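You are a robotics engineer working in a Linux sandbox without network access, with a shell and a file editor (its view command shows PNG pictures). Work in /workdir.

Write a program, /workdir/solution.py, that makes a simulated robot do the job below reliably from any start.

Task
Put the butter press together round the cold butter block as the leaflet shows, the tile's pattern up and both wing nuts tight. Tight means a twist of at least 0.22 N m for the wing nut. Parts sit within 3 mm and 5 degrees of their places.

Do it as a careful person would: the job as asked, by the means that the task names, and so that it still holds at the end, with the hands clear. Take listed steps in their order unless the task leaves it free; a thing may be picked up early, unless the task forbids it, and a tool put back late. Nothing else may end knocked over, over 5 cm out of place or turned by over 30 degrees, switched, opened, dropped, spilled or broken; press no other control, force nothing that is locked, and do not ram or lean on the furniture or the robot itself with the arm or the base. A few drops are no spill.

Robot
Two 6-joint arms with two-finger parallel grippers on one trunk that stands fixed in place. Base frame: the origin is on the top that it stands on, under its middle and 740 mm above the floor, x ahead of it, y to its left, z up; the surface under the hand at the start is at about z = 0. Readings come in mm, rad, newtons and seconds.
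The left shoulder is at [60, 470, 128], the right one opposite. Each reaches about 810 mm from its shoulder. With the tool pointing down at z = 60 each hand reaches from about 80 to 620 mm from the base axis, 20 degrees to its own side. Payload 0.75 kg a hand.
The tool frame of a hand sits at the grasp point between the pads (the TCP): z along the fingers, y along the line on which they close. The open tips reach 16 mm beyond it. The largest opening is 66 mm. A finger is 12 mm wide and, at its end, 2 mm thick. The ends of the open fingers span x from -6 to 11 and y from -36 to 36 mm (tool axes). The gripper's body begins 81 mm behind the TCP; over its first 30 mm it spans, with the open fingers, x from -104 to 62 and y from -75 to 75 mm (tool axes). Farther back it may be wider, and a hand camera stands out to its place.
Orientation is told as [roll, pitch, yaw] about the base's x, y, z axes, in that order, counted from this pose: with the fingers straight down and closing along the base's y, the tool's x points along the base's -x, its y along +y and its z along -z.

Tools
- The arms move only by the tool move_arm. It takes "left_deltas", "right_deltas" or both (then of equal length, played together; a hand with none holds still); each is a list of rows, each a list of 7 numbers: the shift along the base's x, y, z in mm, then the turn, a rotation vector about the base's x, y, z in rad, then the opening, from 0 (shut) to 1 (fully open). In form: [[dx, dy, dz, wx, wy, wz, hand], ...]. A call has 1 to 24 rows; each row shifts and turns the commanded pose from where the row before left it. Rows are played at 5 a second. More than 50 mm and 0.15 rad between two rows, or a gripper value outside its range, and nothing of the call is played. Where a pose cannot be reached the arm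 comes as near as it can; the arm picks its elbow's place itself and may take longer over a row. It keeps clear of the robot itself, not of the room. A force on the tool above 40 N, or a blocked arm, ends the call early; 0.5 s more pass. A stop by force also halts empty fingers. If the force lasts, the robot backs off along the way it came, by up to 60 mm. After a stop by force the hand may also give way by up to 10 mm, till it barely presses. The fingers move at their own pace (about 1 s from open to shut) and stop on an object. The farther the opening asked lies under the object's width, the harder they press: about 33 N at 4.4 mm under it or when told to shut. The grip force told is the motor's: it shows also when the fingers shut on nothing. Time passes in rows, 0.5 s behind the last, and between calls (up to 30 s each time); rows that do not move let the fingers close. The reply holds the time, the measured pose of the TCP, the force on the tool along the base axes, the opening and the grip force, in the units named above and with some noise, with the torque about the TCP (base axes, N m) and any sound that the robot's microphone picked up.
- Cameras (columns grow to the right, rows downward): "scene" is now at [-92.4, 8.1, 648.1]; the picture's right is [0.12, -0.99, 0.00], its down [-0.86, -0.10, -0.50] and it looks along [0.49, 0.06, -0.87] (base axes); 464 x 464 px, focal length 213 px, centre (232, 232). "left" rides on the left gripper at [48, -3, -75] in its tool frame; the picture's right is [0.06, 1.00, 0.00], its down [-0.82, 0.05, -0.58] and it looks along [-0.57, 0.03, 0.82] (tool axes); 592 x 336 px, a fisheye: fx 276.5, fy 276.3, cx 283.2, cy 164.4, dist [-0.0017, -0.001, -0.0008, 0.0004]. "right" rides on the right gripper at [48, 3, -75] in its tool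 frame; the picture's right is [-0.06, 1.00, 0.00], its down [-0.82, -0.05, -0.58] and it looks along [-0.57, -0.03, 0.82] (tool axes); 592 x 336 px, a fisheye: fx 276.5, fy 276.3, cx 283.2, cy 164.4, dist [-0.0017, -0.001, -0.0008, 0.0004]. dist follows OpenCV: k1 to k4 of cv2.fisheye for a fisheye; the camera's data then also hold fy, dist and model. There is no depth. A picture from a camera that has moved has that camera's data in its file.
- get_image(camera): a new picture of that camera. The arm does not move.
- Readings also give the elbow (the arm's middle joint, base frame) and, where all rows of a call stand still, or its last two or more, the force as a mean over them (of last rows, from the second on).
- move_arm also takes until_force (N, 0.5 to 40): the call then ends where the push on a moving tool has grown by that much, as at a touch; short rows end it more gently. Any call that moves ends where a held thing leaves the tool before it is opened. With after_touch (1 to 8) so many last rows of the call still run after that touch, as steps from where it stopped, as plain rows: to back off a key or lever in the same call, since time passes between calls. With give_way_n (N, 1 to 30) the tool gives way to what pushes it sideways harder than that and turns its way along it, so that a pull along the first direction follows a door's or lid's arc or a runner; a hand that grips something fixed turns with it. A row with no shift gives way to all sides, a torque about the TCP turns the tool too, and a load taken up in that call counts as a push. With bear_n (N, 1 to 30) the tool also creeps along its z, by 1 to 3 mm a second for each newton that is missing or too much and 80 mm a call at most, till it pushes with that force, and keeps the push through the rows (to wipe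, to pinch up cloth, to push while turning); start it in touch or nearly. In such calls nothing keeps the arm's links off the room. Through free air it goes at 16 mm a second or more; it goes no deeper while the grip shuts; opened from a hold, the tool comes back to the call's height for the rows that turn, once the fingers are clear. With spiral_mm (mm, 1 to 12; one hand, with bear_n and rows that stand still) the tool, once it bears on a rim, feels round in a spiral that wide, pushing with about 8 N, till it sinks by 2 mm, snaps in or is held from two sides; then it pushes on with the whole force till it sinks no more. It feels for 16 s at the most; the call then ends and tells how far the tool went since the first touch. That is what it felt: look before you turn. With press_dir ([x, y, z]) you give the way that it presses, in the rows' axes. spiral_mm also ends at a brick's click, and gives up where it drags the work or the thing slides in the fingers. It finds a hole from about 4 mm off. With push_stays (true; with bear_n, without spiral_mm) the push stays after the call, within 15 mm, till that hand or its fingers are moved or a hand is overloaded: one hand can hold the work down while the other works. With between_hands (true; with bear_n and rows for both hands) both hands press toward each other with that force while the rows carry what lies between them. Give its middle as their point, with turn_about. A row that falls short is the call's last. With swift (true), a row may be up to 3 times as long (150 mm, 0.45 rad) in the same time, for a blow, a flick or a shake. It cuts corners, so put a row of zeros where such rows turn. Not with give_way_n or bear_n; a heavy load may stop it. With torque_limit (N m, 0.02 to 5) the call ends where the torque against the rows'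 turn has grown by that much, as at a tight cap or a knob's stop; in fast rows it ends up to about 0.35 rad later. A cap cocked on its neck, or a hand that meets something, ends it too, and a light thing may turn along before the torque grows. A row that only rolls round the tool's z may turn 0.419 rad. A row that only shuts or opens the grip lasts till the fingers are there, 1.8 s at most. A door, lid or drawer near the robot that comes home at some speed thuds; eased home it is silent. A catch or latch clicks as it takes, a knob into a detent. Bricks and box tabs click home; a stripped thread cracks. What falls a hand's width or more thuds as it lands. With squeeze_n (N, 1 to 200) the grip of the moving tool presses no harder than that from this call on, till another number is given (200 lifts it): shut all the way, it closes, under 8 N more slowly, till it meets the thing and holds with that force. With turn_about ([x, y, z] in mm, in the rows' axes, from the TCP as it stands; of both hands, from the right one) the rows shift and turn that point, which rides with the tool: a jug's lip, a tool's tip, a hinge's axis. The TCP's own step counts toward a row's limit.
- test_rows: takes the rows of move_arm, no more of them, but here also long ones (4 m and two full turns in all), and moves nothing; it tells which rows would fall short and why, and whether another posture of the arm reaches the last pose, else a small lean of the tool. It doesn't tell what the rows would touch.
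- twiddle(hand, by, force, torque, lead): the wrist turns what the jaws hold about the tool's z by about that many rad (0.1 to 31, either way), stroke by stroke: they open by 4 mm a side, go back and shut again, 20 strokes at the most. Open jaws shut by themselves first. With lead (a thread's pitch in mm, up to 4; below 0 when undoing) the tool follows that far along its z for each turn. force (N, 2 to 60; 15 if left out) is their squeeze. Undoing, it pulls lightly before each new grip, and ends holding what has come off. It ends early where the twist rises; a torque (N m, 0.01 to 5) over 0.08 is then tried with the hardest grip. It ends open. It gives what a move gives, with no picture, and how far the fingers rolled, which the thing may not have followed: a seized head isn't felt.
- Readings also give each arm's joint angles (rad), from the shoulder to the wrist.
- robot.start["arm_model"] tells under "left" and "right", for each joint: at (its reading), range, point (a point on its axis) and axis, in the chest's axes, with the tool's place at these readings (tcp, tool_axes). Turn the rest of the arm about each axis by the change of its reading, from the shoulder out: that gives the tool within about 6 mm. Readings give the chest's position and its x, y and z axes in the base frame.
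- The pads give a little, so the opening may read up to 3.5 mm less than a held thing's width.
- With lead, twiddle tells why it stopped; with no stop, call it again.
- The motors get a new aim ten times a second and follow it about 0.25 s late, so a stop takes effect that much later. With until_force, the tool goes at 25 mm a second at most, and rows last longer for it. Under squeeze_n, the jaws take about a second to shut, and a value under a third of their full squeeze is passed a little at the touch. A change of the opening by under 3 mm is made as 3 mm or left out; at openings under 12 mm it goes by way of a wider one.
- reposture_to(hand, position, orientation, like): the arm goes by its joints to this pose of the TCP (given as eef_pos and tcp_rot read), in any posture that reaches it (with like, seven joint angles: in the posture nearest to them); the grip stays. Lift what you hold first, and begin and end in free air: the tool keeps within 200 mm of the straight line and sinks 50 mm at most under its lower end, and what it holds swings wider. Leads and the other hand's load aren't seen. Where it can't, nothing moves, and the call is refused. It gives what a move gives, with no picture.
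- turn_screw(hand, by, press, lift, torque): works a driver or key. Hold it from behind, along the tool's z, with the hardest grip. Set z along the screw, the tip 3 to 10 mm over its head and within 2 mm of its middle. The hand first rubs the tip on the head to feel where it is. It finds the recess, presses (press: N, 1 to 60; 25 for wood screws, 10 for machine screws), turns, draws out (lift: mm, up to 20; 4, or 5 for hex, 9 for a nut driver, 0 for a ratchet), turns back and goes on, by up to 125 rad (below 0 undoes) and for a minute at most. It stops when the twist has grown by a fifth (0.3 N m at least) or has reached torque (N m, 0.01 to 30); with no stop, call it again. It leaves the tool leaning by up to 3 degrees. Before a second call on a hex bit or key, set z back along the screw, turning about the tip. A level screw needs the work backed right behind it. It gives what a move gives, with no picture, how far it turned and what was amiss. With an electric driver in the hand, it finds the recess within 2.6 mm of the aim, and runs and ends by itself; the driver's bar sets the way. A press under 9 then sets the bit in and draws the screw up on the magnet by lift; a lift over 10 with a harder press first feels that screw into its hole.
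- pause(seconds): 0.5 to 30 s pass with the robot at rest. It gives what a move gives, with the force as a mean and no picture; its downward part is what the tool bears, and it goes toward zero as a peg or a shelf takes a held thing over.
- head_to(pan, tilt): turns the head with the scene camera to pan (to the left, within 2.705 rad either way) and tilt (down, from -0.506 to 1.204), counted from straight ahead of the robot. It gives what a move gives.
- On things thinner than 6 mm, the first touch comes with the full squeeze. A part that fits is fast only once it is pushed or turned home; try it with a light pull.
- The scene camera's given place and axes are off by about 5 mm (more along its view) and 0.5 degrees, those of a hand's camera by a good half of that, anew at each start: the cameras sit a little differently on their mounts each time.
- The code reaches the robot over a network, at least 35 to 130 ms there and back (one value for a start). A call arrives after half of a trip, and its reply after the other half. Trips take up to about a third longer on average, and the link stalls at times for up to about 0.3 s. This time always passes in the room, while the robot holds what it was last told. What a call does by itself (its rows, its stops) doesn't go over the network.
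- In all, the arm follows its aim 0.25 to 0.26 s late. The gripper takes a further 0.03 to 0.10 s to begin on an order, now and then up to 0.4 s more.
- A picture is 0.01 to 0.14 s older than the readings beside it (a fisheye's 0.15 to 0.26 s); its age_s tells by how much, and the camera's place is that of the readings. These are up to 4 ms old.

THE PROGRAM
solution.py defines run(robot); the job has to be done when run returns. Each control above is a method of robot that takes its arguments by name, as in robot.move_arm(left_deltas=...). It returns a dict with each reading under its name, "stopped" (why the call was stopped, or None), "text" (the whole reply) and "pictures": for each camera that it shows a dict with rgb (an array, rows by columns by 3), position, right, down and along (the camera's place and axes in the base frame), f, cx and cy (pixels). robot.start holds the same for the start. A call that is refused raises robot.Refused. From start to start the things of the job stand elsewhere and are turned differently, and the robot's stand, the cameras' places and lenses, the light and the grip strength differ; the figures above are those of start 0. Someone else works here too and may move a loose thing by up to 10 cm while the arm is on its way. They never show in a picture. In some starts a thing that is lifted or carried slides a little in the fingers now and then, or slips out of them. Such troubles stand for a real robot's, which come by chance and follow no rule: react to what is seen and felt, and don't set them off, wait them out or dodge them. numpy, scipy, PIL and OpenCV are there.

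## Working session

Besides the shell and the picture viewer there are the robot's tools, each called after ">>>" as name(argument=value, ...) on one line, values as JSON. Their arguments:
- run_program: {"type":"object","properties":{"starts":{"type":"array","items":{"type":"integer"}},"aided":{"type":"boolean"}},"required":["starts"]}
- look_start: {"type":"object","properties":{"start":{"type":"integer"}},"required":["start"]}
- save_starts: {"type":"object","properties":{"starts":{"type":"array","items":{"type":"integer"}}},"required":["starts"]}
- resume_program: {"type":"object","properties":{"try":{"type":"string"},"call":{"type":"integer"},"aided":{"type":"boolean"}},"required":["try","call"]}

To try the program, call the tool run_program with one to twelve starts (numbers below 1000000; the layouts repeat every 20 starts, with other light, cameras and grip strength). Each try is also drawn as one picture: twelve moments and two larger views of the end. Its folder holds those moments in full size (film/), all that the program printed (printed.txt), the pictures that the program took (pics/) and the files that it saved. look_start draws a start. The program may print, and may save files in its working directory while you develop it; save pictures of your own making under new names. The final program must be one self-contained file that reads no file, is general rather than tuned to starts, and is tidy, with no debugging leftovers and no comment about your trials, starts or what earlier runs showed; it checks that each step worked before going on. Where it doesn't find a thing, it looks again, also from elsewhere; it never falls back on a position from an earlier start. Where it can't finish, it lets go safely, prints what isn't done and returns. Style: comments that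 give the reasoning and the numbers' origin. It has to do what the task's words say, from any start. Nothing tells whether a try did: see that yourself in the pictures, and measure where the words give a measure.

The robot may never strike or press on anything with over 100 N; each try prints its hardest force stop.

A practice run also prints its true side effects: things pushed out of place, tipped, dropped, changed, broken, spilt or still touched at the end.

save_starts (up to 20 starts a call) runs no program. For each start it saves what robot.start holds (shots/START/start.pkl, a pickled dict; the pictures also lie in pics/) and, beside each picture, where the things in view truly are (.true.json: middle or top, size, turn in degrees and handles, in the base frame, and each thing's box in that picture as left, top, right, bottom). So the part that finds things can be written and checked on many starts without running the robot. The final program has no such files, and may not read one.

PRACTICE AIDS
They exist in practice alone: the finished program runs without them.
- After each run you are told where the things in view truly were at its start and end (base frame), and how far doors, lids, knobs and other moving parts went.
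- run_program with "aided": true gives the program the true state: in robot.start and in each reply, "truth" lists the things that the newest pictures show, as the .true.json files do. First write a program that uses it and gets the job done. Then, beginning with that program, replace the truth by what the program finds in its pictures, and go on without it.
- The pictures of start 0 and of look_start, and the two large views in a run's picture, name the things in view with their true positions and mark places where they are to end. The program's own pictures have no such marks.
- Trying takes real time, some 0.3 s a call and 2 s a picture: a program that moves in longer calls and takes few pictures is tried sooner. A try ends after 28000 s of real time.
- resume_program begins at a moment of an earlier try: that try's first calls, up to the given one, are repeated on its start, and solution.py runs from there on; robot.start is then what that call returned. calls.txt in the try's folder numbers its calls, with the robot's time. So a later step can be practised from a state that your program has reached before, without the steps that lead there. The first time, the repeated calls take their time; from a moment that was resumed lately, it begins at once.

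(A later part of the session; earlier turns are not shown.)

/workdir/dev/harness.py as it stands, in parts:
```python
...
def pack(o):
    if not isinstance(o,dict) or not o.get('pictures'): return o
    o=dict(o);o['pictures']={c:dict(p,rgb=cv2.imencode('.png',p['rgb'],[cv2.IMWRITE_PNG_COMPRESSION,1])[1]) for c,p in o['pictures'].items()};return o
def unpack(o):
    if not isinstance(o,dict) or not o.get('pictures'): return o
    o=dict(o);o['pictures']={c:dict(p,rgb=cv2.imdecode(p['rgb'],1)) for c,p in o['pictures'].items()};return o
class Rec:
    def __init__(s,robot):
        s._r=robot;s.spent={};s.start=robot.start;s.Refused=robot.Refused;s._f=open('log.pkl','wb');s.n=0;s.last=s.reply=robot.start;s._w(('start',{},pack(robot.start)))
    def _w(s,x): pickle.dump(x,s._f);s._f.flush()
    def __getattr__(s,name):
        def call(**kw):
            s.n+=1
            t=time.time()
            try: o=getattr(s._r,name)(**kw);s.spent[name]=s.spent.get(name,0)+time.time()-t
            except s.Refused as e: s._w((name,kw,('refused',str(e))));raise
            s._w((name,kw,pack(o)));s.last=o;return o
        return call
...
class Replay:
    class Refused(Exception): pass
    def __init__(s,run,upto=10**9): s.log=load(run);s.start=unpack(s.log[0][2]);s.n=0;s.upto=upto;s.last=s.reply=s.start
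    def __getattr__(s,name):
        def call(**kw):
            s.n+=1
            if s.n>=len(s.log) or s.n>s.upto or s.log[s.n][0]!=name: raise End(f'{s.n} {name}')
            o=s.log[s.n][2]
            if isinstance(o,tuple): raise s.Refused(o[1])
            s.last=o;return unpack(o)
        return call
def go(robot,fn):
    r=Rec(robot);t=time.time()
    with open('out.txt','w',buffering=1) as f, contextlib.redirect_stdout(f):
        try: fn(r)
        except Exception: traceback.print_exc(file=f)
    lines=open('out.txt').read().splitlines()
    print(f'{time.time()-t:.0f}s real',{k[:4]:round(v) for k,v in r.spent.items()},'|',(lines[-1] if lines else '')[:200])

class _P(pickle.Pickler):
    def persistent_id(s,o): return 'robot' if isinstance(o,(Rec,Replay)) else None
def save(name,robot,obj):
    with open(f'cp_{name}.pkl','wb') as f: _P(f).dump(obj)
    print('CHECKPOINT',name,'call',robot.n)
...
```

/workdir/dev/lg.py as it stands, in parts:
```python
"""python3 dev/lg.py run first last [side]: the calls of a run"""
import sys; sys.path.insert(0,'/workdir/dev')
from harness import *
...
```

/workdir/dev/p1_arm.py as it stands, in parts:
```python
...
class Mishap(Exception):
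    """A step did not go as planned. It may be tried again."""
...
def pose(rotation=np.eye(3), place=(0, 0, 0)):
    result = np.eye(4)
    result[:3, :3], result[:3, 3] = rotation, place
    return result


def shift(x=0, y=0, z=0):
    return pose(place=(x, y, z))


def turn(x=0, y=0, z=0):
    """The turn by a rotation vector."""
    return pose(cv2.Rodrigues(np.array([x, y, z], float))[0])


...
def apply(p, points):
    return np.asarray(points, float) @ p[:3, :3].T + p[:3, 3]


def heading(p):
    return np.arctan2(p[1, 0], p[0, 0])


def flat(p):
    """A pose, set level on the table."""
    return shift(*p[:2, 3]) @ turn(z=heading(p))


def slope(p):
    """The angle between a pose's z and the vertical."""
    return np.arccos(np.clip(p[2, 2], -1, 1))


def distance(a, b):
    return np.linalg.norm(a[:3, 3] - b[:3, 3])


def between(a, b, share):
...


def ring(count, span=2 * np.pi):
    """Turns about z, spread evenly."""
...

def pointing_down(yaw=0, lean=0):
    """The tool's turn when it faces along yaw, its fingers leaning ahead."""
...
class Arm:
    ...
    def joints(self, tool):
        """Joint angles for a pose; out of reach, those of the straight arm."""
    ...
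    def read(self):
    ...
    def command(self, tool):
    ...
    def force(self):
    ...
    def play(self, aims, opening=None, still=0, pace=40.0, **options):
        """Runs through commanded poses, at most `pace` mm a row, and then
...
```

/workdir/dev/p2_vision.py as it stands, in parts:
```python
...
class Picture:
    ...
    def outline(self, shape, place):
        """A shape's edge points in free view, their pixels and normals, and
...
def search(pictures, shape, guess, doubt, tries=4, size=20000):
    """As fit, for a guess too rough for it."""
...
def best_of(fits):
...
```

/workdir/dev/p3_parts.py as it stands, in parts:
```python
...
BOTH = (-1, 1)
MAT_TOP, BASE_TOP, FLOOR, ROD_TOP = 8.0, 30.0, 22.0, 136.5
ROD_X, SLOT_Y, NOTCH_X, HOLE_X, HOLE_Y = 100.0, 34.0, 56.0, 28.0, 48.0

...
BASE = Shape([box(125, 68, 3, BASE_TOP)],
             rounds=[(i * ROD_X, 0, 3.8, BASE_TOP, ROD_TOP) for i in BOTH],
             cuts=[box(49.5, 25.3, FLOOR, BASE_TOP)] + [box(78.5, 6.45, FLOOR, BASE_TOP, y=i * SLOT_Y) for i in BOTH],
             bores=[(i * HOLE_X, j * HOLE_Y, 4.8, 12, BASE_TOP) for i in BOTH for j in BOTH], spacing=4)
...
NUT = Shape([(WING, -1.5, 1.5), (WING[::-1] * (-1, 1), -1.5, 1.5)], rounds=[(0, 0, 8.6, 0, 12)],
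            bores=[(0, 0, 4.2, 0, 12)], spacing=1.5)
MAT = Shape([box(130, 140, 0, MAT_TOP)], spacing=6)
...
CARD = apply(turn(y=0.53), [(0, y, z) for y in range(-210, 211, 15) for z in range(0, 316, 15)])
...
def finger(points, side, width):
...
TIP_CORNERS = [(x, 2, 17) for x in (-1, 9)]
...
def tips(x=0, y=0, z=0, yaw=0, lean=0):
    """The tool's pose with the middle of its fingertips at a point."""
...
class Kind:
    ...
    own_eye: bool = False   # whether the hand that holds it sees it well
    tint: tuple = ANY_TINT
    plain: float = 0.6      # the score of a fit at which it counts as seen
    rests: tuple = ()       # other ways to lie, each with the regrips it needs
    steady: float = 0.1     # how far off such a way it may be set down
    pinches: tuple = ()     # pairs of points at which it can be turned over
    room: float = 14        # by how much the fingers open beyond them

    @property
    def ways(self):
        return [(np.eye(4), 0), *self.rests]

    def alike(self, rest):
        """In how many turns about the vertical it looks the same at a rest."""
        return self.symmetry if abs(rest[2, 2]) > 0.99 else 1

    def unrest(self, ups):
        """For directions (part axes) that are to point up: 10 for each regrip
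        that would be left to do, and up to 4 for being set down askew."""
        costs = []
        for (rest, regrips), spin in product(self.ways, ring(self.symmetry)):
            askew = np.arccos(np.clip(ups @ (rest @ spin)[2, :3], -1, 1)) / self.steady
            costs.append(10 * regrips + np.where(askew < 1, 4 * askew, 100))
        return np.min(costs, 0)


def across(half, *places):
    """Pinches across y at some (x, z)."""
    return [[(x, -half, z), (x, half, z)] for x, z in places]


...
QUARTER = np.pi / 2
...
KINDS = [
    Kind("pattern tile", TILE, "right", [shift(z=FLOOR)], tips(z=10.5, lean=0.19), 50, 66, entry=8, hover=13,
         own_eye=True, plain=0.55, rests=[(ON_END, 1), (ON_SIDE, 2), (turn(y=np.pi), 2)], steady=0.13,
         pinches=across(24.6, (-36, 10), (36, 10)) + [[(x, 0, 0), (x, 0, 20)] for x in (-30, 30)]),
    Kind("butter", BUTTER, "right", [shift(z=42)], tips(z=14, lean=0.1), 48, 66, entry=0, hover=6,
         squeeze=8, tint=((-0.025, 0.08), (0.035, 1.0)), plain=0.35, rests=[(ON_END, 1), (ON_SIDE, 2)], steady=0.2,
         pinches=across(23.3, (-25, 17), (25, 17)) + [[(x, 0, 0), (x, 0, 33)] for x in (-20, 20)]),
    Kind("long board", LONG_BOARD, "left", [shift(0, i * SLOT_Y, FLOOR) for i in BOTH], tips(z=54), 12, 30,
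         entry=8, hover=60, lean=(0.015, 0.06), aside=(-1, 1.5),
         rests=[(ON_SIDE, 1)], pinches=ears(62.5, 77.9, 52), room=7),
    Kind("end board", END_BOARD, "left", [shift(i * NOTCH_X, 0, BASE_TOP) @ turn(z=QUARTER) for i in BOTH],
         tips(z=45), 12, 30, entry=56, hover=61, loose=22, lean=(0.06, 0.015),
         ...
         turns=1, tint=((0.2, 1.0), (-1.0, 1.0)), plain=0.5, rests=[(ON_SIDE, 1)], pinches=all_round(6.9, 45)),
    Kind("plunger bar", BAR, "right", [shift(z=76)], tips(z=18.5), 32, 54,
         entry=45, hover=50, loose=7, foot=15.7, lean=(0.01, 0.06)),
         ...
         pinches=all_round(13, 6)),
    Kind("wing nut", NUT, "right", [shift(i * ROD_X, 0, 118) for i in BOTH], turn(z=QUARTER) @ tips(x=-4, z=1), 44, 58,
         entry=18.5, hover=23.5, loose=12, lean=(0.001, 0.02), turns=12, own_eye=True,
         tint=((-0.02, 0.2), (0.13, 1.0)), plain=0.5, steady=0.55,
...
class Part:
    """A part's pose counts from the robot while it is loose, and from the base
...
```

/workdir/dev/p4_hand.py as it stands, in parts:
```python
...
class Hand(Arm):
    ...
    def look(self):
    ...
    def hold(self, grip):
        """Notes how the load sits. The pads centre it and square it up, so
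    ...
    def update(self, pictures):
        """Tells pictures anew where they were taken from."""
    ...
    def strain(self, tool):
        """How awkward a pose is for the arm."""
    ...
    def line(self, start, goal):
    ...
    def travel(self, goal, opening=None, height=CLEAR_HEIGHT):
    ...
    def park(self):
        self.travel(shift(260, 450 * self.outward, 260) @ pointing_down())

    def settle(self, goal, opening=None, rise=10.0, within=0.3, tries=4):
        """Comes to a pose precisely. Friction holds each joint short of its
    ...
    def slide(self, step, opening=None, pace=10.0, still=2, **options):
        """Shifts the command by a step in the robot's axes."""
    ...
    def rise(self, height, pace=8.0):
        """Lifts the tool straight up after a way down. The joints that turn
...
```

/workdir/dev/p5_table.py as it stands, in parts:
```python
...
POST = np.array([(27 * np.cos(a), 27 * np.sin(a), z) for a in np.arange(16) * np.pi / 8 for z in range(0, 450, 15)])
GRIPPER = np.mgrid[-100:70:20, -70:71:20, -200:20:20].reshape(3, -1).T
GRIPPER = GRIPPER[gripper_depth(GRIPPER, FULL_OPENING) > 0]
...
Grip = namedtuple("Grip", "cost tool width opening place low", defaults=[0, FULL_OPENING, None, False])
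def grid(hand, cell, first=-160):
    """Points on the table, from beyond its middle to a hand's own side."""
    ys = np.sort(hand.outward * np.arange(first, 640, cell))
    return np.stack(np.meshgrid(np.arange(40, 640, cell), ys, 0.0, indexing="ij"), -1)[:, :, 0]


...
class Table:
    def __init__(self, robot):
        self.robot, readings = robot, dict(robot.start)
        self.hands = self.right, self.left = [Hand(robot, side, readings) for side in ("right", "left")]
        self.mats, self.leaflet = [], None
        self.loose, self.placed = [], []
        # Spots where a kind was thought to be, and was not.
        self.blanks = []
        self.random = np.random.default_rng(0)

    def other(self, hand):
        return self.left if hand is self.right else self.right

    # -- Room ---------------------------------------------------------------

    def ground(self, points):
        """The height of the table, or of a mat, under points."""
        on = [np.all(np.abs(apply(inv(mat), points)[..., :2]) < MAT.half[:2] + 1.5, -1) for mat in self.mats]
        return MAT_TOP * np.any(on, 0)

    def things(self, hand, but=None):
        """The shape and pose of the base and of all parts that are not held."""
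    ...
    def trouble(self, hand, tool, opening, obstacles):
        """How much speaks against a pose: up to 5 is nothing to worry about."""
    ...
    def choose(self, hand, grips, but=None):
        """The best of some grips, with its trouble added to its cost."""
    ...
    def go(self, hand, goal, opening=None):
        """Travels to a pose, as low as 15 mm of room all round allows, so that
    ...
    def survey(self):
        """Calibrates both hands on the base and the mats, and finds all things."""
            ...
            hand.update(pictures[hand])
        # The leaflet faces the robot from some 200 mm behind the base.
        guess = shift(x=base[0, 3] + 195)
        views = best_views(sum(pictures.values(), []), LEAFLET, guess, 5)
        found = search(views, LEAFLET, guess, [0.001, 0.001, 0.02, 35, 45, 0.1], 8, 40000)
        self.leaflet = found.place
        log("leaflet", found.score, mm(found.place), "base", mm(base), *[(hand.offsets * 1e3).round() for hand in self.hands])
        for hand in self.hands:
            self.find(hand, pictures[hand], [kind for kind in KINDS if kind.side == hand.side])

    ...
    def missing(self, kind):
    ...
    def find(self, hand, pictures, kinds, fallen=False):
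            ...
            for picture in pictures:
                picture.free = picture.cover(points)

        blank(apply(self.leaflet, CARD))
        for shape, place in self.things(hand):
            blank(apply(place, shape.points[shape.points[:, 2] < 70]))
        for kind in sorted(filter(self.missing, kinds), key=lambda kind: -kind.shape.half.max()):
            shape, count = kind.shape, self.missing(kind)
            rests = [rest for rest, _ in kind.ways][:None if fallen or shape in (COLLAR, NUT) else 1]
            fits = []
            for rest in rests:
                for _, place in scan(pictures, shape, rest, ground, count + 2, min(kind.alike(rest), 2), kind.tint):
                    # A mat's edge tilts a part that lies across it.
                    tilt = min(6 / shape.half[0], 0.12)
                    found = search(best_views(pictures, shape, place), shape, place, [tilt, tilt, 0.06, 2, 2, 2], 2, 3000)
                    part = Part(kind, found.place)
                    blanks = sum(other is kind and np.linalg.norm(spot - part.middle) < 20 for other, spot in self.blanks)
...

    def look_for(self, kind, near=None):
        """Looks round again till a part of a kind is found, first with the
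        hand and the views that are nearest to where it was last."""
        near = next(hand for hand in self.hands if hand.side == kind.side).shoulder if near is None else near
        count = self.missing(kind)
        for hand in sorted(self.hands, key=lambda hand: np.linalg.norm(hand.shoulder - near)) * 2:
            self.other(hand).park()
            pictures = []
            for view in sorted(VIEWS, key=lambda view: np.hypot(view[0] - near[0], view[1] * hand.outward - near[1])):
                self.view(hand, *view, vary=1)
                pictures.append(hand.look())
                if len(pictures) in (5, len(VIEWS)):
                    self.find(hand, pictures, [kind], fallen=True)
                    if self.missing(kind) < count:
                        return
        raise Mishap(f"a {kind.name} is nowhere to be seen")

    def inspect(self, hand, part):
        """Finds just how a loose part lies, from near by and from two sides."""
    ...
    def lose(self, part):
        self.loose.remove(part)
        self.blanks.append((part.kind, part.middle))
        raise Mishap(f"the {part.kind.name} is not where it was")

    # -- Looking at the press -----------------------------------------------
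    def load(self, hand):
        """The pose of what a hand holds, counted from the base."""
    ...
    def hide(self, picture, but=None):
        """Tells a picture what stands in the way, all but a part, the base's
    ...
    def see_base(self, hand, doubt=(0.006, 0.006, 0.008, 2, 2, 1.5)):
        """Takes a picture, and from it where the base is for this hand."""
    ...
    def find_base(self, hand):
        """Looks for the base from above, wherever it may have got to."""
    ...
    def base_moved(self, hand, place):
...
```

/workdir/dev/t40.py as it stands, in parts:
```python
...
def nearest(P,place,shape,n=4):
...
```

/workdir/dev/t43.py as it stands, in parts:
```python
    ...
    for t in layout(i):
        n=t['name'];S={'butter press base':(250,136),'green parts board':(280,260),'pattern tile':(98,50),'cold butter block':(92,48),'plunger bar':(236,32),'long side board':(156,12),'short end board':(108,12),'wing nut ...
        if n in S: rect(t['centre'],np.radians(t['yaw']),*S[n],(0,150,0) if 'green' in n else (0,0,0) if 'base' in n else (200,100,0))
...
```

```bash
cd /workdir/dev; python3 - <<'E'
s=open('p3_parts.py').read()
a=s.index("    @property\n    def ways");b=s.index("    def alike(")
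s=s[:a]+'''    def __post_init__(self):
        self.rests = [(np.eye(4), 0), *self.rests]
        self.ups = np.array([[*(rest @ spin)[2, :3], regrips] for rest, regrips in self.rests for spin in ring(self.symmetry)])

'''+s[b:]
a=s.index("        costs = []");b=s.index("def across(")
s=s[:a]+'''        askew = np.arccos(np.clip(ups @ self.ups[:, :3].T, -1, 1)) / self.steady
        return np.min(10 * self.ups[:, 3] + 4 * askew + 40 * (askew > 1), -1)


'''+s[b:]
s=s.replace("48, 66, entry=0, hover=6,\n","48, 66, entry=0, hover=6, lean=(0, 0),\n")
s=s.replace('''[shift(i * ROD_X, 0, 118) for i in BOTH], turn(z=QUARTER) @ tips(x=-4, z=1), 44, 58,
         entry=18.5, hover=23.5, loose=12,''','''[shift(i * ROD_X, 0, THREAD_TOP) for i in BOTH], turn(z=QUARTER) @ tips(x=-4, z=1), 44, 58,
         entry=11, hover=16, loose=4.5,''')
s=s.replace("ROD_X, SLOT_Y,","# A nut slides down a rod's bare end to the thread, and is screwed to the collar.\nTHREAD_TOP, COLLAR_TOP, PITCH = 125.5, 118.0, 1.25\nROD_X, SLOT_Y,",1)
open('p3_parts.py','w').write(s)
s=open('p5_table.py').read()
s=s.replace("kind.ways","kind.rests").replace("np.arange(first, 640, cell)","np.arange(first, 600, cell)")
s=s.replace("        self.blanks = []\n","        self.blanks = []\n        # Where a part went astray last.\n        self.astray = np.zeros(3)\n")
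s=s.replace('''    def look_for(self, kind, near=None):''','''    def look_for(self, kind):''').replace('''        near = next(hand for hand in self.hands if hand.side == kind.side).shoulder if near is None else near
        count = self.missing(kind)
''','''        count, near = self.missing(kind), self.astray
''').replace("        self.blanks.append((part.kind, part.middle))\n","        self.blanks.append((part.kind, part.middle))\n        self.astray = part.middle\n")
s=s.replace('''    # -- Room ---''','''    def hand_for(self, kind):
        return self.left if kind.side == "left" else self.right

    # -- Room ---''').replace("if kind.side == hand.side]","if self.hand_for(kind) is hand]")
open('p5_table.py','w').write(s)
E
cat > p6_job.py <<'E'
from p5_table import *  # DEV

# ---------------------------------------------------------------------------
# The job
# ---------------------------------------------------------------------------

ATTEMPTS = 8
# A push of 2 N finds a rim, and is too light to turn a part in the fingers.
FEEL = dict(bear_n=2.0, press_dir=[0, 0, -1])
# A full grip on the very edge of a part shoots it away like a pip.
GENTLE = 12


class Job(Table):

    # -- Sliding the base to where both arms reach all of it ----------------

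    def awkward(self, base):
        """Beyond 520 mm from its shoulder a hand can hardly point down, and
        the gripper needs room between the near rod and the post."""
        far = [np.linalg.norm((base @ seat)[:2, 3] - self.hand_for(kind).shoulder[:2]) - 520
               for kind in KINDS for seat in kind.seats]
        near = [135 - np.linalg.norm(apply(base, (i * ROD_X, 0, 0))[:2]) for i in BOTH]
        return np.sum(np.square(np.maximum(far + near + near, 0))) / 50

    def plan_slide(self):
        """The hand, its grip, and the poses of the base on a clear way to the
        best free spot; nothing if that is hardly better than where it is."""
        start = flat(self.right.base)
        points = np.vstack([part.points[::3] for part in self.loose] + [apply(mat, MAT.points) for mat in self.mats]
                           + [apply(self.leaflet, CARD[CARD[:, 2] < 30]), POST[POST[:, 2] < 10]])

        def crowded(base):
            room = np.max(np.abs(apply(inv(base), points)[:, :2]) - BASE.half[:2], 1).min()
            return max(18 - room, 0) ** 2 / 10

        goal = min((shift(x, y) @ turn(z=yaw) for x, y, yaw in product(
            range(200, 251, 10), range(-10, 61, 10), np.arange(-0.5, 0, 0.1))),
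            key=lambda base: self.awkward(base) + crowded(base))
        log("slide", self.awkward(start), "->", self.awkward(goal), crowded(goal), mm(goal))
        if self.awkward(start) < self.awkward(goal) + 10:
            return None
        plans = []
        for detour, flip in product(np.linspace(0, 1, 100), ring(2)):
            x, y, yaw = detour * self.random.uniform(-1, 1, 3) * (70, 70, 0.7)
            via = shift(x, y) @ between(start, goal @ flip, 0.5) @ turn(z=yaw)
            path = []
            for a, b in ((start, via), (via, goal @ flip)):
                count = int(max(distance(a, b) / 12, abs(heading(inv(a) @ b)) / 0.08)) + 1
                path += [between(a, b, (i + 1) / count) for i in range(count)]
            plans.append((len(path) / 3 + sum(map(crowded, path)), path))
        cost, path = min(plans, key=lambda plan: plan[0])
        # The fingers go into the two slots, leaning so that the body passes the rods.
        hand, grip = min(product(self.hands, [flip @ tips(z=23, lean=0.19) for flip in ring(2)]),
                         key=lambda pair: max(pair[0].strain(base @ pair[1]) for base in [start, *path]))
        log(" plan", cost, len(path), hand.side, max(hand.strain(base @ grip) for base in [start, *path]))
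        return hand, grip, path

    def slide_base(self):
        for _ in range(4):
            plan = self.plan_slide()
            if plan is None:
                break
            self.drag(*plan)
        for hand in self.hands:
            hand.base = hand.base @ turn(z=np.pi * (hand.base[0, 0] < 0))
        if self.awkward(self.right.base) > 150:
            raise Mishap("the base does not come within reach")

    def drag(self, hand, grip, path):
        self.other(hand).park()
        self.go(hand, shift(z=45) @ hand.base @ grip, 62)
        self.see_base(hand)
        if distance(hand.base, path[0]) > 30:
            raise Mishap("the base has been moved")
        hand.settle(shift(z=14) @ hand.base @ grip, within=1, tries=3)
        hand.play([hand.command(shift(z=-1.5) @ hand.base @ grip)], pace=5, still=2)
        log(" at grip", mm(inv(hand.base @ grip) @ hand.tool), hand.force)
        hand.play([], 0, still=6, squeeze_n=200)
        hand.aim, grip = hand.read(), inv(hand.base) @ hand.tool
        # The soft arm trails by up to 50 mm, so the command takes a lead. In z
        # the lead takes a little of the base's weight.
        lead, now = np.zeros(4), hand.base
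        for wanted in path + path[-1:] * 3:
            if hand.width < 50:
                break
            lead[2] += np.clip(0.4 * (hand.force[2] + 5), -3, 4)
            hand.play([hand.command(shift(*lead[:3]) @ wanted @ turn(z=lead[3]) @ grip)], pace=8, still=1)
            now = hand.tool @ inv(grip)
            lead += 0.6 * np.r_[wanted[:2, 3] - now[:2, 3], 0, heading(inv(now) @ wanted)]
        log(" dragged", mm(inv(wanted) @ now), lead, hand.force, hand.width)
        self.base_moved(hand, flat(now))
        hand.play([hand.command(shift(z=3) @ hand.base @ grip)], pace=10, still=2)
        hand.play([], 62, still=4)
        hand.slide((0, 0, 60), FULL_OPENING, pace=8)
        before = hand.base
        self.see_base(hand, [0.01, 0.01, 0.04, 5, 5, 1.5])
        seen, hand.base = hand.base, before
        self.base_moved(hand, seen)
        log(" base now", mm(seen), DEV.truth(None))

    # -- Taking a part ------------------------------------------------------

    def above_ground(self, tool, *widths):
        """A pose, raised as far as the fingertips need while they close."""
        corners = apply(tool, [finger(TIP_CORNERS, side, width) for side in BOTH for width in widths])
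        return shift(z=max(np.max(self.ground(corners) + 0.5 - corners[..., 2]), 0)) @ tool

    def final_grips(self, part):
        """Grips that take a part the way it is put in."""
        kind = part.kind
        if slope(part.place) < 0.8:
            for spin in ring(kind.symmetry):
                tool = part.place @ spin @ kind.grip
                raised = self.above_ground(tool, kind.width, kind.opening)
                yield Grip(distance(tool, raised) + 10 * abs(tool[2, 1]), raised, kind.width, kind.opening, part.place @ spin)

    def turning_grips(self, part):
        """Grips that pinch a part at some lean, to set it down at another."""
        kind, leans = part.kind, np.arange(-0.9, 0.91, 0.1)
        ups = np.array([pointing_down(0, lean)[2, :3] for lean in leans])
        for ends in apply(part.place, np.reshape(kind.pinches, (-1, 2, 3))):
            for a, b in (ends, ends[::-1]):
                width = np.linalg.norm(b - a)
                x, y, z = (b - a) / width
                for roll, lean in product([0, z / 2, z], leans) if abs(z) < 0.45 else ():
                    # The tips' lower corner goes 8 mm below the pinch, if it can.
                    attitude = turn(z=np.arctan2(-x, y)) @ turn(x=roll) @ pointing_down(0, lean)
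                    tool = shift(*(a + b) / 2 - (0, 0, 8)) @ attitude @ shift(-4 - np.clip(10 * lean, -5, 5), 0, -17)
                    raised = self.above_ground(tool, width, width + 5)
                    depth = 9.5 - distance(tool, raised) - abs(z - roll) * width / 2
                    left_to_do = np.min(kind.unrest(ups @ (inv(tool) @ part.place)[:3, :3]) + 3 * leans ** 2)
                    yield Grip(max(4 - depth, 0) ** 2 / 2 + 8 * abs(z - roll) + left_to_do + lean ** 2,
                               raised, width, width + kind.room, part.place, depth < 5)

    def grasp(self, hand, part, grip):
        kind, shape = part.kind, part.kind.shape
        self.go(hand, shift(z=32) @ grip.tool, min(grip.opening + 10, FULL_OPENING))
        hand.settle(shift(z=20) @ grip.tool, within=1.5, tries=3)
        # A last look from the very posture of the grip. It tells little of depth.
        picture = hand.look()
        picture.others = self.things(hand, part)
        found = search([picture], shape, grip.place, [0.01, 0.01, 0.01, 1.5, 1.5, 1.5])
        DEV.draw(self, picture, shape, found.place)  # DEV
        moved = shift(*(apply(found.place, shape.middle) - part.middle) * (1, 1, 0.5))
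        log(" near", found.score, moved[:3, 3])
        if found.score < kind.plain - 0.1:
            self.lose(part)
        part.place, tool = moved @ grip.place, moved @ grip.tool
        hand.play(hand.line(hand.aim, hand.command(tool)), grip.opening, pace=8, still=2)
        if grip.low:
            hand.play([], grip.width + 5, still=2)
            hand.play([], still=3, **FEEL)
            hand.slide((0, 0, 2), still=0)
        at = mm(inv(tool) @ hand.tool)  # DEV
        hand.play([], 0, still=8, squeeze_n=min(kind.squeeze, GENTLE) if grip.low else kind.squeeze)
        log(" shut", hand.width, at, hand.force)
        if abs(hand.width + 1 - grip.width) > 5:
            raise Mishap(f"the fingers did not close on the {kind.name}")
        self.loose.remove(part)
        hand.held, hand.grip = kind, inv(tool) @ part.place
        hand.hold(inv(hand.tool) @ part.place)
        hand.rise(35)

    def lay_down(self, hand):
        """Sets the load down on a free spot of a mat: upright if the arm can
        lean far enough, else lying across the arm, ready for the next grip."""
        kind, shape = hand.held, hand.held.shape
        picture = hand.look()
        found = search([picture], shape, hand.tool @ hand.grip, [0.06, 0.06, 0.06, 2, 2, 2])
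        DEV.draw(self, picture, shape, found.place)  # DEV
        log(" in hand", found.score, mm(inv(hand.tool @ hand.grip) @ found.place))
        if found.score > 0.55:
            hand.grip = inv(hand.tool) @ found.place
        obstacles = self.obstacles(hand)[:, :2]
        spot = max((apply(mat, (x, y, MAT_TOP)) for mat in self.mats for x, y in product(range(-80, 81, 20), repeat=2)),
                   key=lambda spot: min(np.linalg.norm(obstacles - spot[:2], axis=1).min(), 130)
                   - 0.3 * abs(np.linalg.norm(spot - hand.shoulder) - 370))
        outward, opening, grips = (spot - hand.shoulder)[:2], hand.width + 2 + kind.room, []
        for yaw, lean in product(np.arange(16) * np.pi / 8, np.arange(-1, 1.01, 0.04)):
            part = Part(kind, pointing_down(yaw, lean) @ hand.grip)
            down = shift(*spot - (*part.middle[:2], part.points[:, 2].min()))
            tool = self.above_ground(down @ pointing_down(yaw, lean), hand.width, opening)
            cost = kind.unrest(part.place[2, :3]) + 5 * abs(part.place[:2, 2] @ outward) / np.linalg.norm(outward)
            grips.append(Grip(cost + distance(tool, down), tool, hand.width, opening))
        cost, tool, *_ = self.choose(hand, grips)
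        part = Part(kind, tool @ hand.grip)
        log(" lay", cost, spot, "slope", slope(part.place), "lean", np.arcsin(-tool[2, 0]))
        self.go(hand, shift(z=25) @ tool)
        hand.settle(shift(z=10) @ tool, within=2, tries=2)
        hand.play([hand.command(shift(z=-0.5) @ tool)], pace=4, still=2)
        hand.play([], hand.width + 8, still=5)
        hand.held = None
        self.loose.append(part)
        hand.play([], opening, still=2)
        hand.rise(40)
        return part

    def pick(self, hand, part):
        """Takes a part the way it is put in, turning it over first if need be."""
        for _ in range(5):
            self.inspect(hand, part)
            final = self.choose(hand, self.final_grips(part), part)
            turning = self.choose(hand, self.turning_grips(part) if final.cost > 10 else [], part)
            log(" grips", final.cost, turning.cost, turning.width, turning.low)
            if min(final.cost, turning.cost) > 60:
                break
            if final.cost < turning.cost + 10:
                return self.grasp(hand, part, final)
            self.grasp(hand, part, turning)
            part = self.lay_down(hand)
        raise Mishap(f"there is no grip on the {part.kind.name}")

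    # -- Putting a part in --------------------------------------------------

    def watch(self, hand):
        """Brings a hand to where it sees the press obliquely, from its side."""
        views = [Grip(10 * abs(angle - 0.95), flat(hand.base) @ turn(z=-angle * hand.outward) @ tips(x=-185, z=60, lean=0.7))
                 for angle in (0.75, 0.95, 1.15)]
        view = self.choose(hand, views).tool
        if distance(hand.tool, view) > 20:
            self.go(hand, view, FULL_OPENING)
            hand.slide((0, 0, 0))
            self.see_base(hand, [0.01, 0.01, 0.01, 4, 4, 3])

    def measure(self, hand):
        """Sees where the base is, and how the load sits in the fingers. A
        hand's own camera sees most loads edge on, so the other one helps."""
        kind = hand.held
        if hand.width < 0.6 * kind.width:
            raise Mishap(f"the {kind.name} has slipped")
        picture = self.see_base(hand, [0.002, 0.002, 0.006, 1.5, 1.5, 0.5])
        if not kind.own_eye:
            picture = self.see_base(self.other(hand))
        base, doubt = picture.hand.base, np.array([0.006, 0.06, 0.006, 3, 0.3, 2])
        # The pads centre the load, so the doubt lies in the plane between them.
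        if abs(hand.grip[1, 0]) > 0.7:
            doubt = doubt[[1, 0, 2, 4, 3, 5]]
        found = search([self.hide(picture, hand)], kind.shape, base @ self.load(hand), doubt)
        if found.score < 0.6:
            slid = search([picture], kind.shape, base @ self.load(hand), 3 * doubt, 8)
            found = slid if slid.score > found.score + 0.1 else found
        DEV.draw(self, picture, kind.shape, found.place)  # DEV
        grip = inv(hand.tool) @ hand.base @ inv(base) @ found.place
        log(" held", found.score, mm(inv(hand.grip) @ grip))
        if found.score > kind.plain:
            hand.hold(grip)

    def over(self, hand, seat):
        """The load's pose, counted from its seat."""
        return inv(seat) @ self.load(hand)

    def feel_in(self, hand, seat, lean):
        """Rests the leaning load on the rim and wiggles it till it sinks. The
        wiggle is wider than the arm's play, and sets it upright on the way."""
        kind = hand.held
        hand.play([], still=4, **FEEL)
        log(" press", mm(self.over(hand, seat)), hand.force)
        foot = flat(hand.base) @ shift(*(self.load(hand) @ shift(z=kind.foot))[:3, 3])
        middle = inv(foot) @ hand.aim

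        def height():
            return self.over(hand, seat)[2, 3]

        def wiggle(row, size=1):
            x, y, spin = size * np.sin(2 * np.pi * row / np.array([48, -12, 8]))
            back = lean * np.clip(row / 12 - 1, 0, 1)
            return (foot @ shift(*np.sign(lean) * (9 * x, 5.5 * y))
                    @ turn(back[1], -back[0], min(2 / kind.shape.half[0], 0.04) * spin) @ middle)

        row = 0
        trace = []  # DEV
        while height() > kind.loose and row < 120:
            before = height()
            hand.play([wiggle(row + i + 1) for i in range(6)], **FEEL)
            row += 6
            trace.append(round(height(), 1))  # DEV
            while kind.loose < height() < before - 5:
                before, row = height(), max(row, 24)
                hand.play([wiggle(row, 0)], still=4, **FEEL)
                trace.append(f"d{height():.1f}")  # DEV
        log("  ", *trace)
        # The arm gives by 1 mm for 2 N; the command comes up by as much.
        hand.play([shift(z=max(hand.force[2], 0) / 2) @ wiggle(24, 0)], pace=3, still=1)
        hand.aim = hand.read()

    def put(self, hand, seat):
        kind, obstacles = hand.held, self.obstacles(hand)
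        seat = min((seat @ spin for spin in ring(kind.turns)), key=lambda seat: self.trouble(
            hand, hand.base @ shift(z=kind.loose) @ seat @ inv(hand.grip), kind.width + 4, obstacles))
        outward = np.where(seat[:2, 3] < 0, -1, 1)
        lean = outward * kind.lean
        leaning = shift(*seat[:3, 3]) @ shift(*outward * kind.aside) @ turn(-lean[1], lean[0]) @ pose(seat[:3, :3])

        def tool_at(height):
            return hand.base @ shift(z=height) @ leaning @ inv(hand.grip)

        self.go(hand, tool_at(kind.hover + 15))
        for _ in range(4):
            hand.settle(tool_at(kind.hover + 3), within=2, tries=2)
            self.measure(hand)
            hand.settle(tool_at(kind.hover), within=0.8)
            if kind.hover > kind.entry + 10:
                for height in (kind.entry + 22, kind.entry + 4):
                    hand.aim = between(hand.aim, hand.read(), 0.7)
                    hand.play([hand.command(tool_at(height))], pace=8, still=2)
            log(" hover", mm(self.over(hand, seat)))
            self.feel_in(hand, seat, lean)
            log(" ->", mm(self.over(hand, seat)))
            # The part may have slid up in the fingers instead of going down.
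            if self.over(hand, seat)[2, 3] < kind.loose + 1.5:
                self.measure(hand)
            if self.over(hand, seat)[2, 3] < kind.loose + 2.5:
                break
            hand.rise(kind.hover + 3 - self.over(hand, seat)[2, 3])
        else:
            raise Mishap(f"the {kind.name} does not go in")
        # The fingers open wide only when they are clear of the neighbours.
        hand.play([], kind.width + 4, still=5)
        hand.held, self.astray = None, hand.tool[:3, 3]
        hand.rise(18, pace=5)
        hand.slide((0, 0, 45), FULL_OPENING, still=4)
        if not self.sits(hand, kind, seat):
            raise Mishap(f"the {kind.name} is not in its place")

    def sits(self, hand, kind, seat):
        """Whether a part is seen in its seat. One that is seen beside or above
        it is noted as loose."""
        pictures, shape = [], kind.shape
        for eye in [hand] if kind.own_eye else self.hands:
            picture = self.hide(self.see_base(eye))
            picture.camera = inv(eye.base) @ picture.camera
            picture.others = [(other, inv(eye.base) @ place) for other, place in picture.others]
            pictures.append(picture)
        spin = 0.3 if shape is NUT else 0.02
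        found = search(pictures, shape, seat, [0.02, 0.02, spin, 1.5, 1.5, 2])
        if found.score < 0.65:
            high = search(pictures, shape, shift(z=10) @ seat, [0.08, 0.08, max(spin, 0.05), 4, 4, 8], 8)
            found = high if high.score > found.score + 0.1 else found
        for picture in pictures: DEV.draw(self, picture, shape, found.place)  # DEV
        miss = inv(seat @ shift(*shape.middle)) @ found.place @ shift(*shape.middle)
        log(" sits", found.score, mm(miss), DEV.truth(Part(kind, hand.base @ found.place)))
        if found.score < kind.plain - 0.1:
            return False
        if np.linalg.norm(miss[:3, 3] * (1, 1, 0.7)) > 2.5 or slope(miss) > 0.07 + 1.5 / shape.half.max():
            self.loose.append(Part(kind, hand.base @ found.place))
            return False
        self.placed.append(Part(kind, shift(*found.place[:3, 3]) @ turn(z=heading(found.place))))
        return True

    def fit_part(self, kind, seat):
        log("==", kind.name, seat[:2, 3], "call", self.robot.n, "t", self.right.readings["t"])
        hand = self.hand_for(kind)
        if self.missing(kind) and np.linalg.norm(self.astray - (hand.base @ seat)[:3, 3]) < 120:
            # What was lost over its seat may have fallen into it.
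            self.other(hand).park() if kind.own_eye else self.watch(self.other(hand))
            self.go(hand, min((hand.base @ shift(z=63) @ seat @ spin @ kind.grip for spin in ring(kind.turns)),
                              key=hand.strain), FULL_OPENING)
            if self.sits(hand, kind, seat):
                return
        while self.missing(kind):
            self.look_for(kind)
        # First what lies on the press, then what is nearest.
        part = min((part for part in self.loose if part.kind is kind), key=lambda part: np.linalg.norm(
            part.middle - hand.shoulder) - 1000 * (distance(part.place, hand.base) < 150))
        if np.linalg.norm(part.middle - hand.shoulder) > max(np.linalg.norm(part.middle - self.other(hand).shoulder), 580):
            hand = self.other(hand)
        self.other(hand).park() if kind.own_eye else self.watch(self.other(hand))
        self.pick(hand, part)
        self.put(hand, seat)

    # -- The wing nuts ------------------------------------------------------

    def see_nut(self, hand, nut, spin):
        picture = self.hide(hand.look(), nut)
        found = search([picture], NUT, hand.base @ nut.place, [0.01, 0.01, spin, 1, 1, 2])
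        if found.score < 0.55:
            found = best_of([found, search([picture], NUT, hand.base @ nut.place, [0.01, 0.01, 0.8, 2, 2, 3], 8)])
        DEV.draw(self, picture, NUT, found.place)  # DEV
        seen = inv(hand.base) @ found.place
        log("  nut", found.score, mm(inv(nut.place) @ seen)[2:], seen[2, 3] - COLLAR_TOP, DEV.truth(Part(nut.kind, found.place)))
        if found.score < 0.45:
            raise Mishap("a wing nut is not seen on its rod")
        nut.place = shift(*seen[:3, 3]) @ turn(z=heading(seen))

    def screw(self, nut, lowest=-4.0):
        """Turns a nut down in half turns till it is tight or at a height."""
        log("== screw", lowest, "call", self.robot.n, "t", self.right.readings["t"])
        hand = self.hand_for(nut.kind)
        self.other(hand).park()
        obstacles = self.obstacles(hand, nut)

        def tool_at(wrist):
            tool = hand.base @ nut.place @ nut.kind.grip
            return tool @ turn(z=wrist - hand.joints(tool)[5])

        def start():
            return end - np.pi + (hand.joints(hand.base @ nut.place @ nut.kind.grip)[5] - end + 0.3) % np.pi - 0.3

        end = min(np.arange(0.6, 2.7, 0.2), key=lambda end: sum(
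            self.trouble(hand, tool_at(end - back), 56, obstacles) for back in np.linspace(0, 3.4, 8)))
        self.go(hand, shift(z=40) @ tool_at(start()), 60)
        self.see_base(hand)
        self.see_nut(hand, nut, 0.15)
        hand.settle(shift(z=28) @ tool_at(start()), within=1, tries=3)
        for _ in range(24):
            hand.play([hand.command(tool_at(start()))], 56, pace=8, still=1)
            hand.play([], 0, still=3, squeeze_n=200)
            if hand.width < 36:
                raise Mishap("the fingers did not close on the wings")
            left = (nut.place[2, 3] - COLLAR_TOP - lowest) * 2 * np.pi / PITCH
            angle, before = min(end - start(), left), hand.tool
            stopped = hand.roll(angle, 0.3 if nut.place[2, 3] > 120 else 0.08, sink=angle * 0.2, torque_limit=0.12)
            turned = (hand.joints(hand.tool) - hand.joints(before))[5]
            log(" stroke", angle, turned, hand.width, hand.force, hand.twist, stopped)
            nut.place = nut.place @ shift(z=-0.2 * turned) @ turn(z=-turned)
            if stopped:
                DEV.save("snug", self)  # DEV
                for k in range(30):
                    hand.roll(0.04, 0.05, still=2)
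                    log("  ", (hand.joints(hand.tool) - hand.joints(before))[5], hand.width, hand.force, hand.twist, hand.readings.pop("sound", ""))
                    if hand.twist > 0.5: break
                nut.place = nut.place @ turn(z=turned - (hand.joints(hand.tool) - hand.joints(before))[5])
            hand.play([], 56, still=3)
            if stopped or angle == left:
                break
            hand.roll(start() - hand.joints(hand.tool)[5], 0.4, still=2)
            self.see_nut(hand, nut, 0.05)
            hand.aim = between(hand.aim, hand.read(), 0.8)
        hand.rise(35)

    # -- The whole ----------------------------------------------------------

    def recover(self):
        """After a mishap: frees and lifts the hands, and lays down their loads."""
        for hand in self.hands:
            hand.aim = hand.read()
            if hand.held and hand.width < 5:
                hand.held, self.astray = None, hand.tool[:3, 3]
            if not hand.held:
                hand.play([], hand.width + 10, still=4)
            if hand.tool[2, 3] < 170:
                hand.rise(min(170 - hand.tool[2, 3], 80))
        for hand in self.hands:
            if hand.held:
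                self.lay_down(hand)

    def persist(self, step, *arguments):
        """Does a step, and does it again after each mishap."""
        for attempt in range(ATTEMPTS):
            try:
                if attempt:
                    self.recover()
                    self.find_base(self.right)
                return step(*arguments)
            except Mishap as mishap:
                print(f"Trouble: {mishap}.")
        raise Mishap("too many attempts have failed")

    def assemble(self, kinds=KINDS):
        for kind in kinds:
            for seat in kind.seats:
                self.persist(self.fit_part, kind, seat)
                DEV.save(f"{len(self.placed)}", self)  # DEV
        first, second = self.placed[-2:]
        self.persist(self.screw, first, 0.4)
        for nut in (second, first, second):
            self.persist(self.screw, nut)
E
python3 - <<'E'
s=open('/workdir/dev/p4_hand.py').read()
s=s.replace('''        self.travel(shift(260, 450 * self.outward, 260) @ pointing_down())
''','''        spot = shift(260, 450 * self.outward, 260) @ pointing_down()
        if distance(self.tool, spot) > 30:
            self.travel(spot)
''')
open('/workdir/dev/p4_hand.py','w').write(s)
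E
cat > aid.py <<'E'
from p6_job import *
import harness
NAMES={'pattern tile':'pattern tile','butter':'cold butter block','long board':'long side board','end board':'short end board','peg':'red peg','plunger bar':'plunger bar','collar':'spacer collar','wing nut':'wing nut'}
class T: robot=None;seen={};job=None
def draw(job,picture,shape,place):
    picture.drawn=getattr(picture,'drawn',[])+[picture.outline(shape,place)[1]]
    im=cv2.resize(picture.rgb.astype(np.uint8),None,fx=2,fy=2,interpolation=cv2.INTER_CUBIC)
    for k,u in enumerate(picture.drawn):
        for a in u: cv2.circle(im,tuple(((a+.5)*2-.5).round().astype(int)),1,[(0,0,255),(255,0,255),(0,255,255)][k%3],-1)
    cv2.imwrite(f'm_{picture.n:04d}.jpg',im[::-1,::-1,::-1],[cv2.IMWRITE_JPEG_QUALITY,80])
def truth(part):
    """the nearest true thing of that kind, as last told"""
    tr=T.robot.truths
    if part is None: return [(t['centre'],t['yaw']) for t in tr if 'base' in t['name']][:1] or ''
    ts=[t for t in tr if t['name']==NAMES[part.kind.name]]
    if not ts: return ''
    t=min(ts,key=lambda t:np.linalg.norm(t['centre']-part.middle));d=part.middle-t['centre']
    return f"T[{d[0]:.0f},{d[1]:.0f},{d[2]:.0f}|z{t['centre'][2]:.0f} y{t['yaw']:.0f} t{t.get('tilt',0):.0f}]"
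_snap=Hand.snap
def snap(self):
    p=_snap(self);p.n=self.robot.n;return p
Hand.snap=snap
DEV.draw=staticmethod(draw);DEV.truth=staticmethod(truth);DEV.save=staticmethod(lambda name,job:harness.save(name,job.robot,job,KINDS))
def begin(robot):
    T.robot=robot;T.job=Job(robot);return T.job
def resume(run,name,robot):
    T.robot=robot;job=T.job=harness.restore(run,name,robot,KINDS);job.right.readings.update(robot.start);return job
def report(job):
    """true poses of the placed parts, counted from the true base"""
    tr=T.robot.truths;b=[t for t in tr if 'base' in t['name']]
    if not b: return
    B=shift(*b[0]['centre'][:2])@turn(z=np.radians(b[0]['yaw']))
    print('TRUE',*[f"{t['name'].split()[-1][:4]}({c[0]:.0f},{c[1]:.0f},{c[2]:.0f},t{t.get('tilt',0):.0f})" for t in tr if t['name'] in NAMES.values() for c in [apply(inv(B),t['centre'])] if abs(c[0])<125 and abs(c[1])<68])
E
python3 - <<'E'
s=open('/workdir/dev/harness.py').read()
s=s.replace("s.last=s.reply=robot.start;","s.last=robot.start;s.truths=[];note(s,robot.start);").replace("s._w((name,kw,pack(o)));s.last=o;return o","s._w((name,kw,pack(o)));s.last=o;note(s,o);return o")
s=s.replace("s.last=s.reply=s.start","s.last=s.start;s.truths=[];note(s,s.start)").replace("s.last=o;return unpack(o)","s.last=o;note(s,o);return unpack(o)")
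s=s.replace("class Rec:","""def note(s,o):
    new=o.get('truth') or []
    if new and o.get('pictures'): s.truths=new+[t for t in s.truths if not any(n['name']==t['name'] and (np.linalg.norm(np.subtract(n['centre'],t['centre']))<25 or 'base' in t['name']) for n in new)][:40]
class Rec:""")
a=s.index("class _P(")
s=s[:a]+'''def save(name,robot,obj,kinds):
    class P(pickle.Pickler):
        def persistent_id(s,o):
            if isinstance(o,(Rec,Replay)): return 'robot'
            for i,k in enumerate(kinds):
                if o is k: return str(i)
    with open(f'cp_{name}.pkl','wb') as f: P(f).dump(obj)
    with open('cp.txt','a') as f: print(name,robot.n,file=f)
def restore(run,name,robot,kinds):
    class U(pickle.Unpickler):
        def persistent_load(s,i): return robot if i=='robot' else kinds[int(i)]
    return U(open(f'/workdir/runs/{run}/cp_{name}.pkl','rb')).load()
'''
s=s.replace("print(f'{time.time()-t:.0f}s real',{k[:4]:round(v) for k,v in r.spent.items()},'|'","print(f'{time.time()-t:.0f}s real, cpu {time.process_time():.0f}, mem {__import__(\"resource\").getrusage(0).ru_maxrss//1024}',sum('Trouble' in l for l in lines),'troubles |'")
open('/workdir/dev/harness.py','w').write(s)
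E
cat > ../solution.py <<'E'
import sys; sys.path.insert(0,'/workdir/dev')
from aid import *
def main(robot):
    job=begin(robot);job.survey();DEV.save('survey',job)
    job.persist(job.slide_base);DEV.save('slid',job)
    for kind in KINDS[:2]: job.persist(job.fit_part,kind,kind.seats[0])
    DEV.save('2',job);report(job)
    print('done')
def run(robot): harness.go(robot,main)
E
python3 -c "
from aid import *
print(KINDS[7].unrest(np.array([[0,0,1.],[0,1,0]])),len(GRIPPER))"; python3 -m pyflakes p6_job.py 2>/dev/null | head; nproc; free -m
```

```text
[ 0. 10.] 562
2
               total        used        free      shared  buff/cache   available
Mem:            3984         383        3536          13         287        3600
Swap:              0           0           0
```

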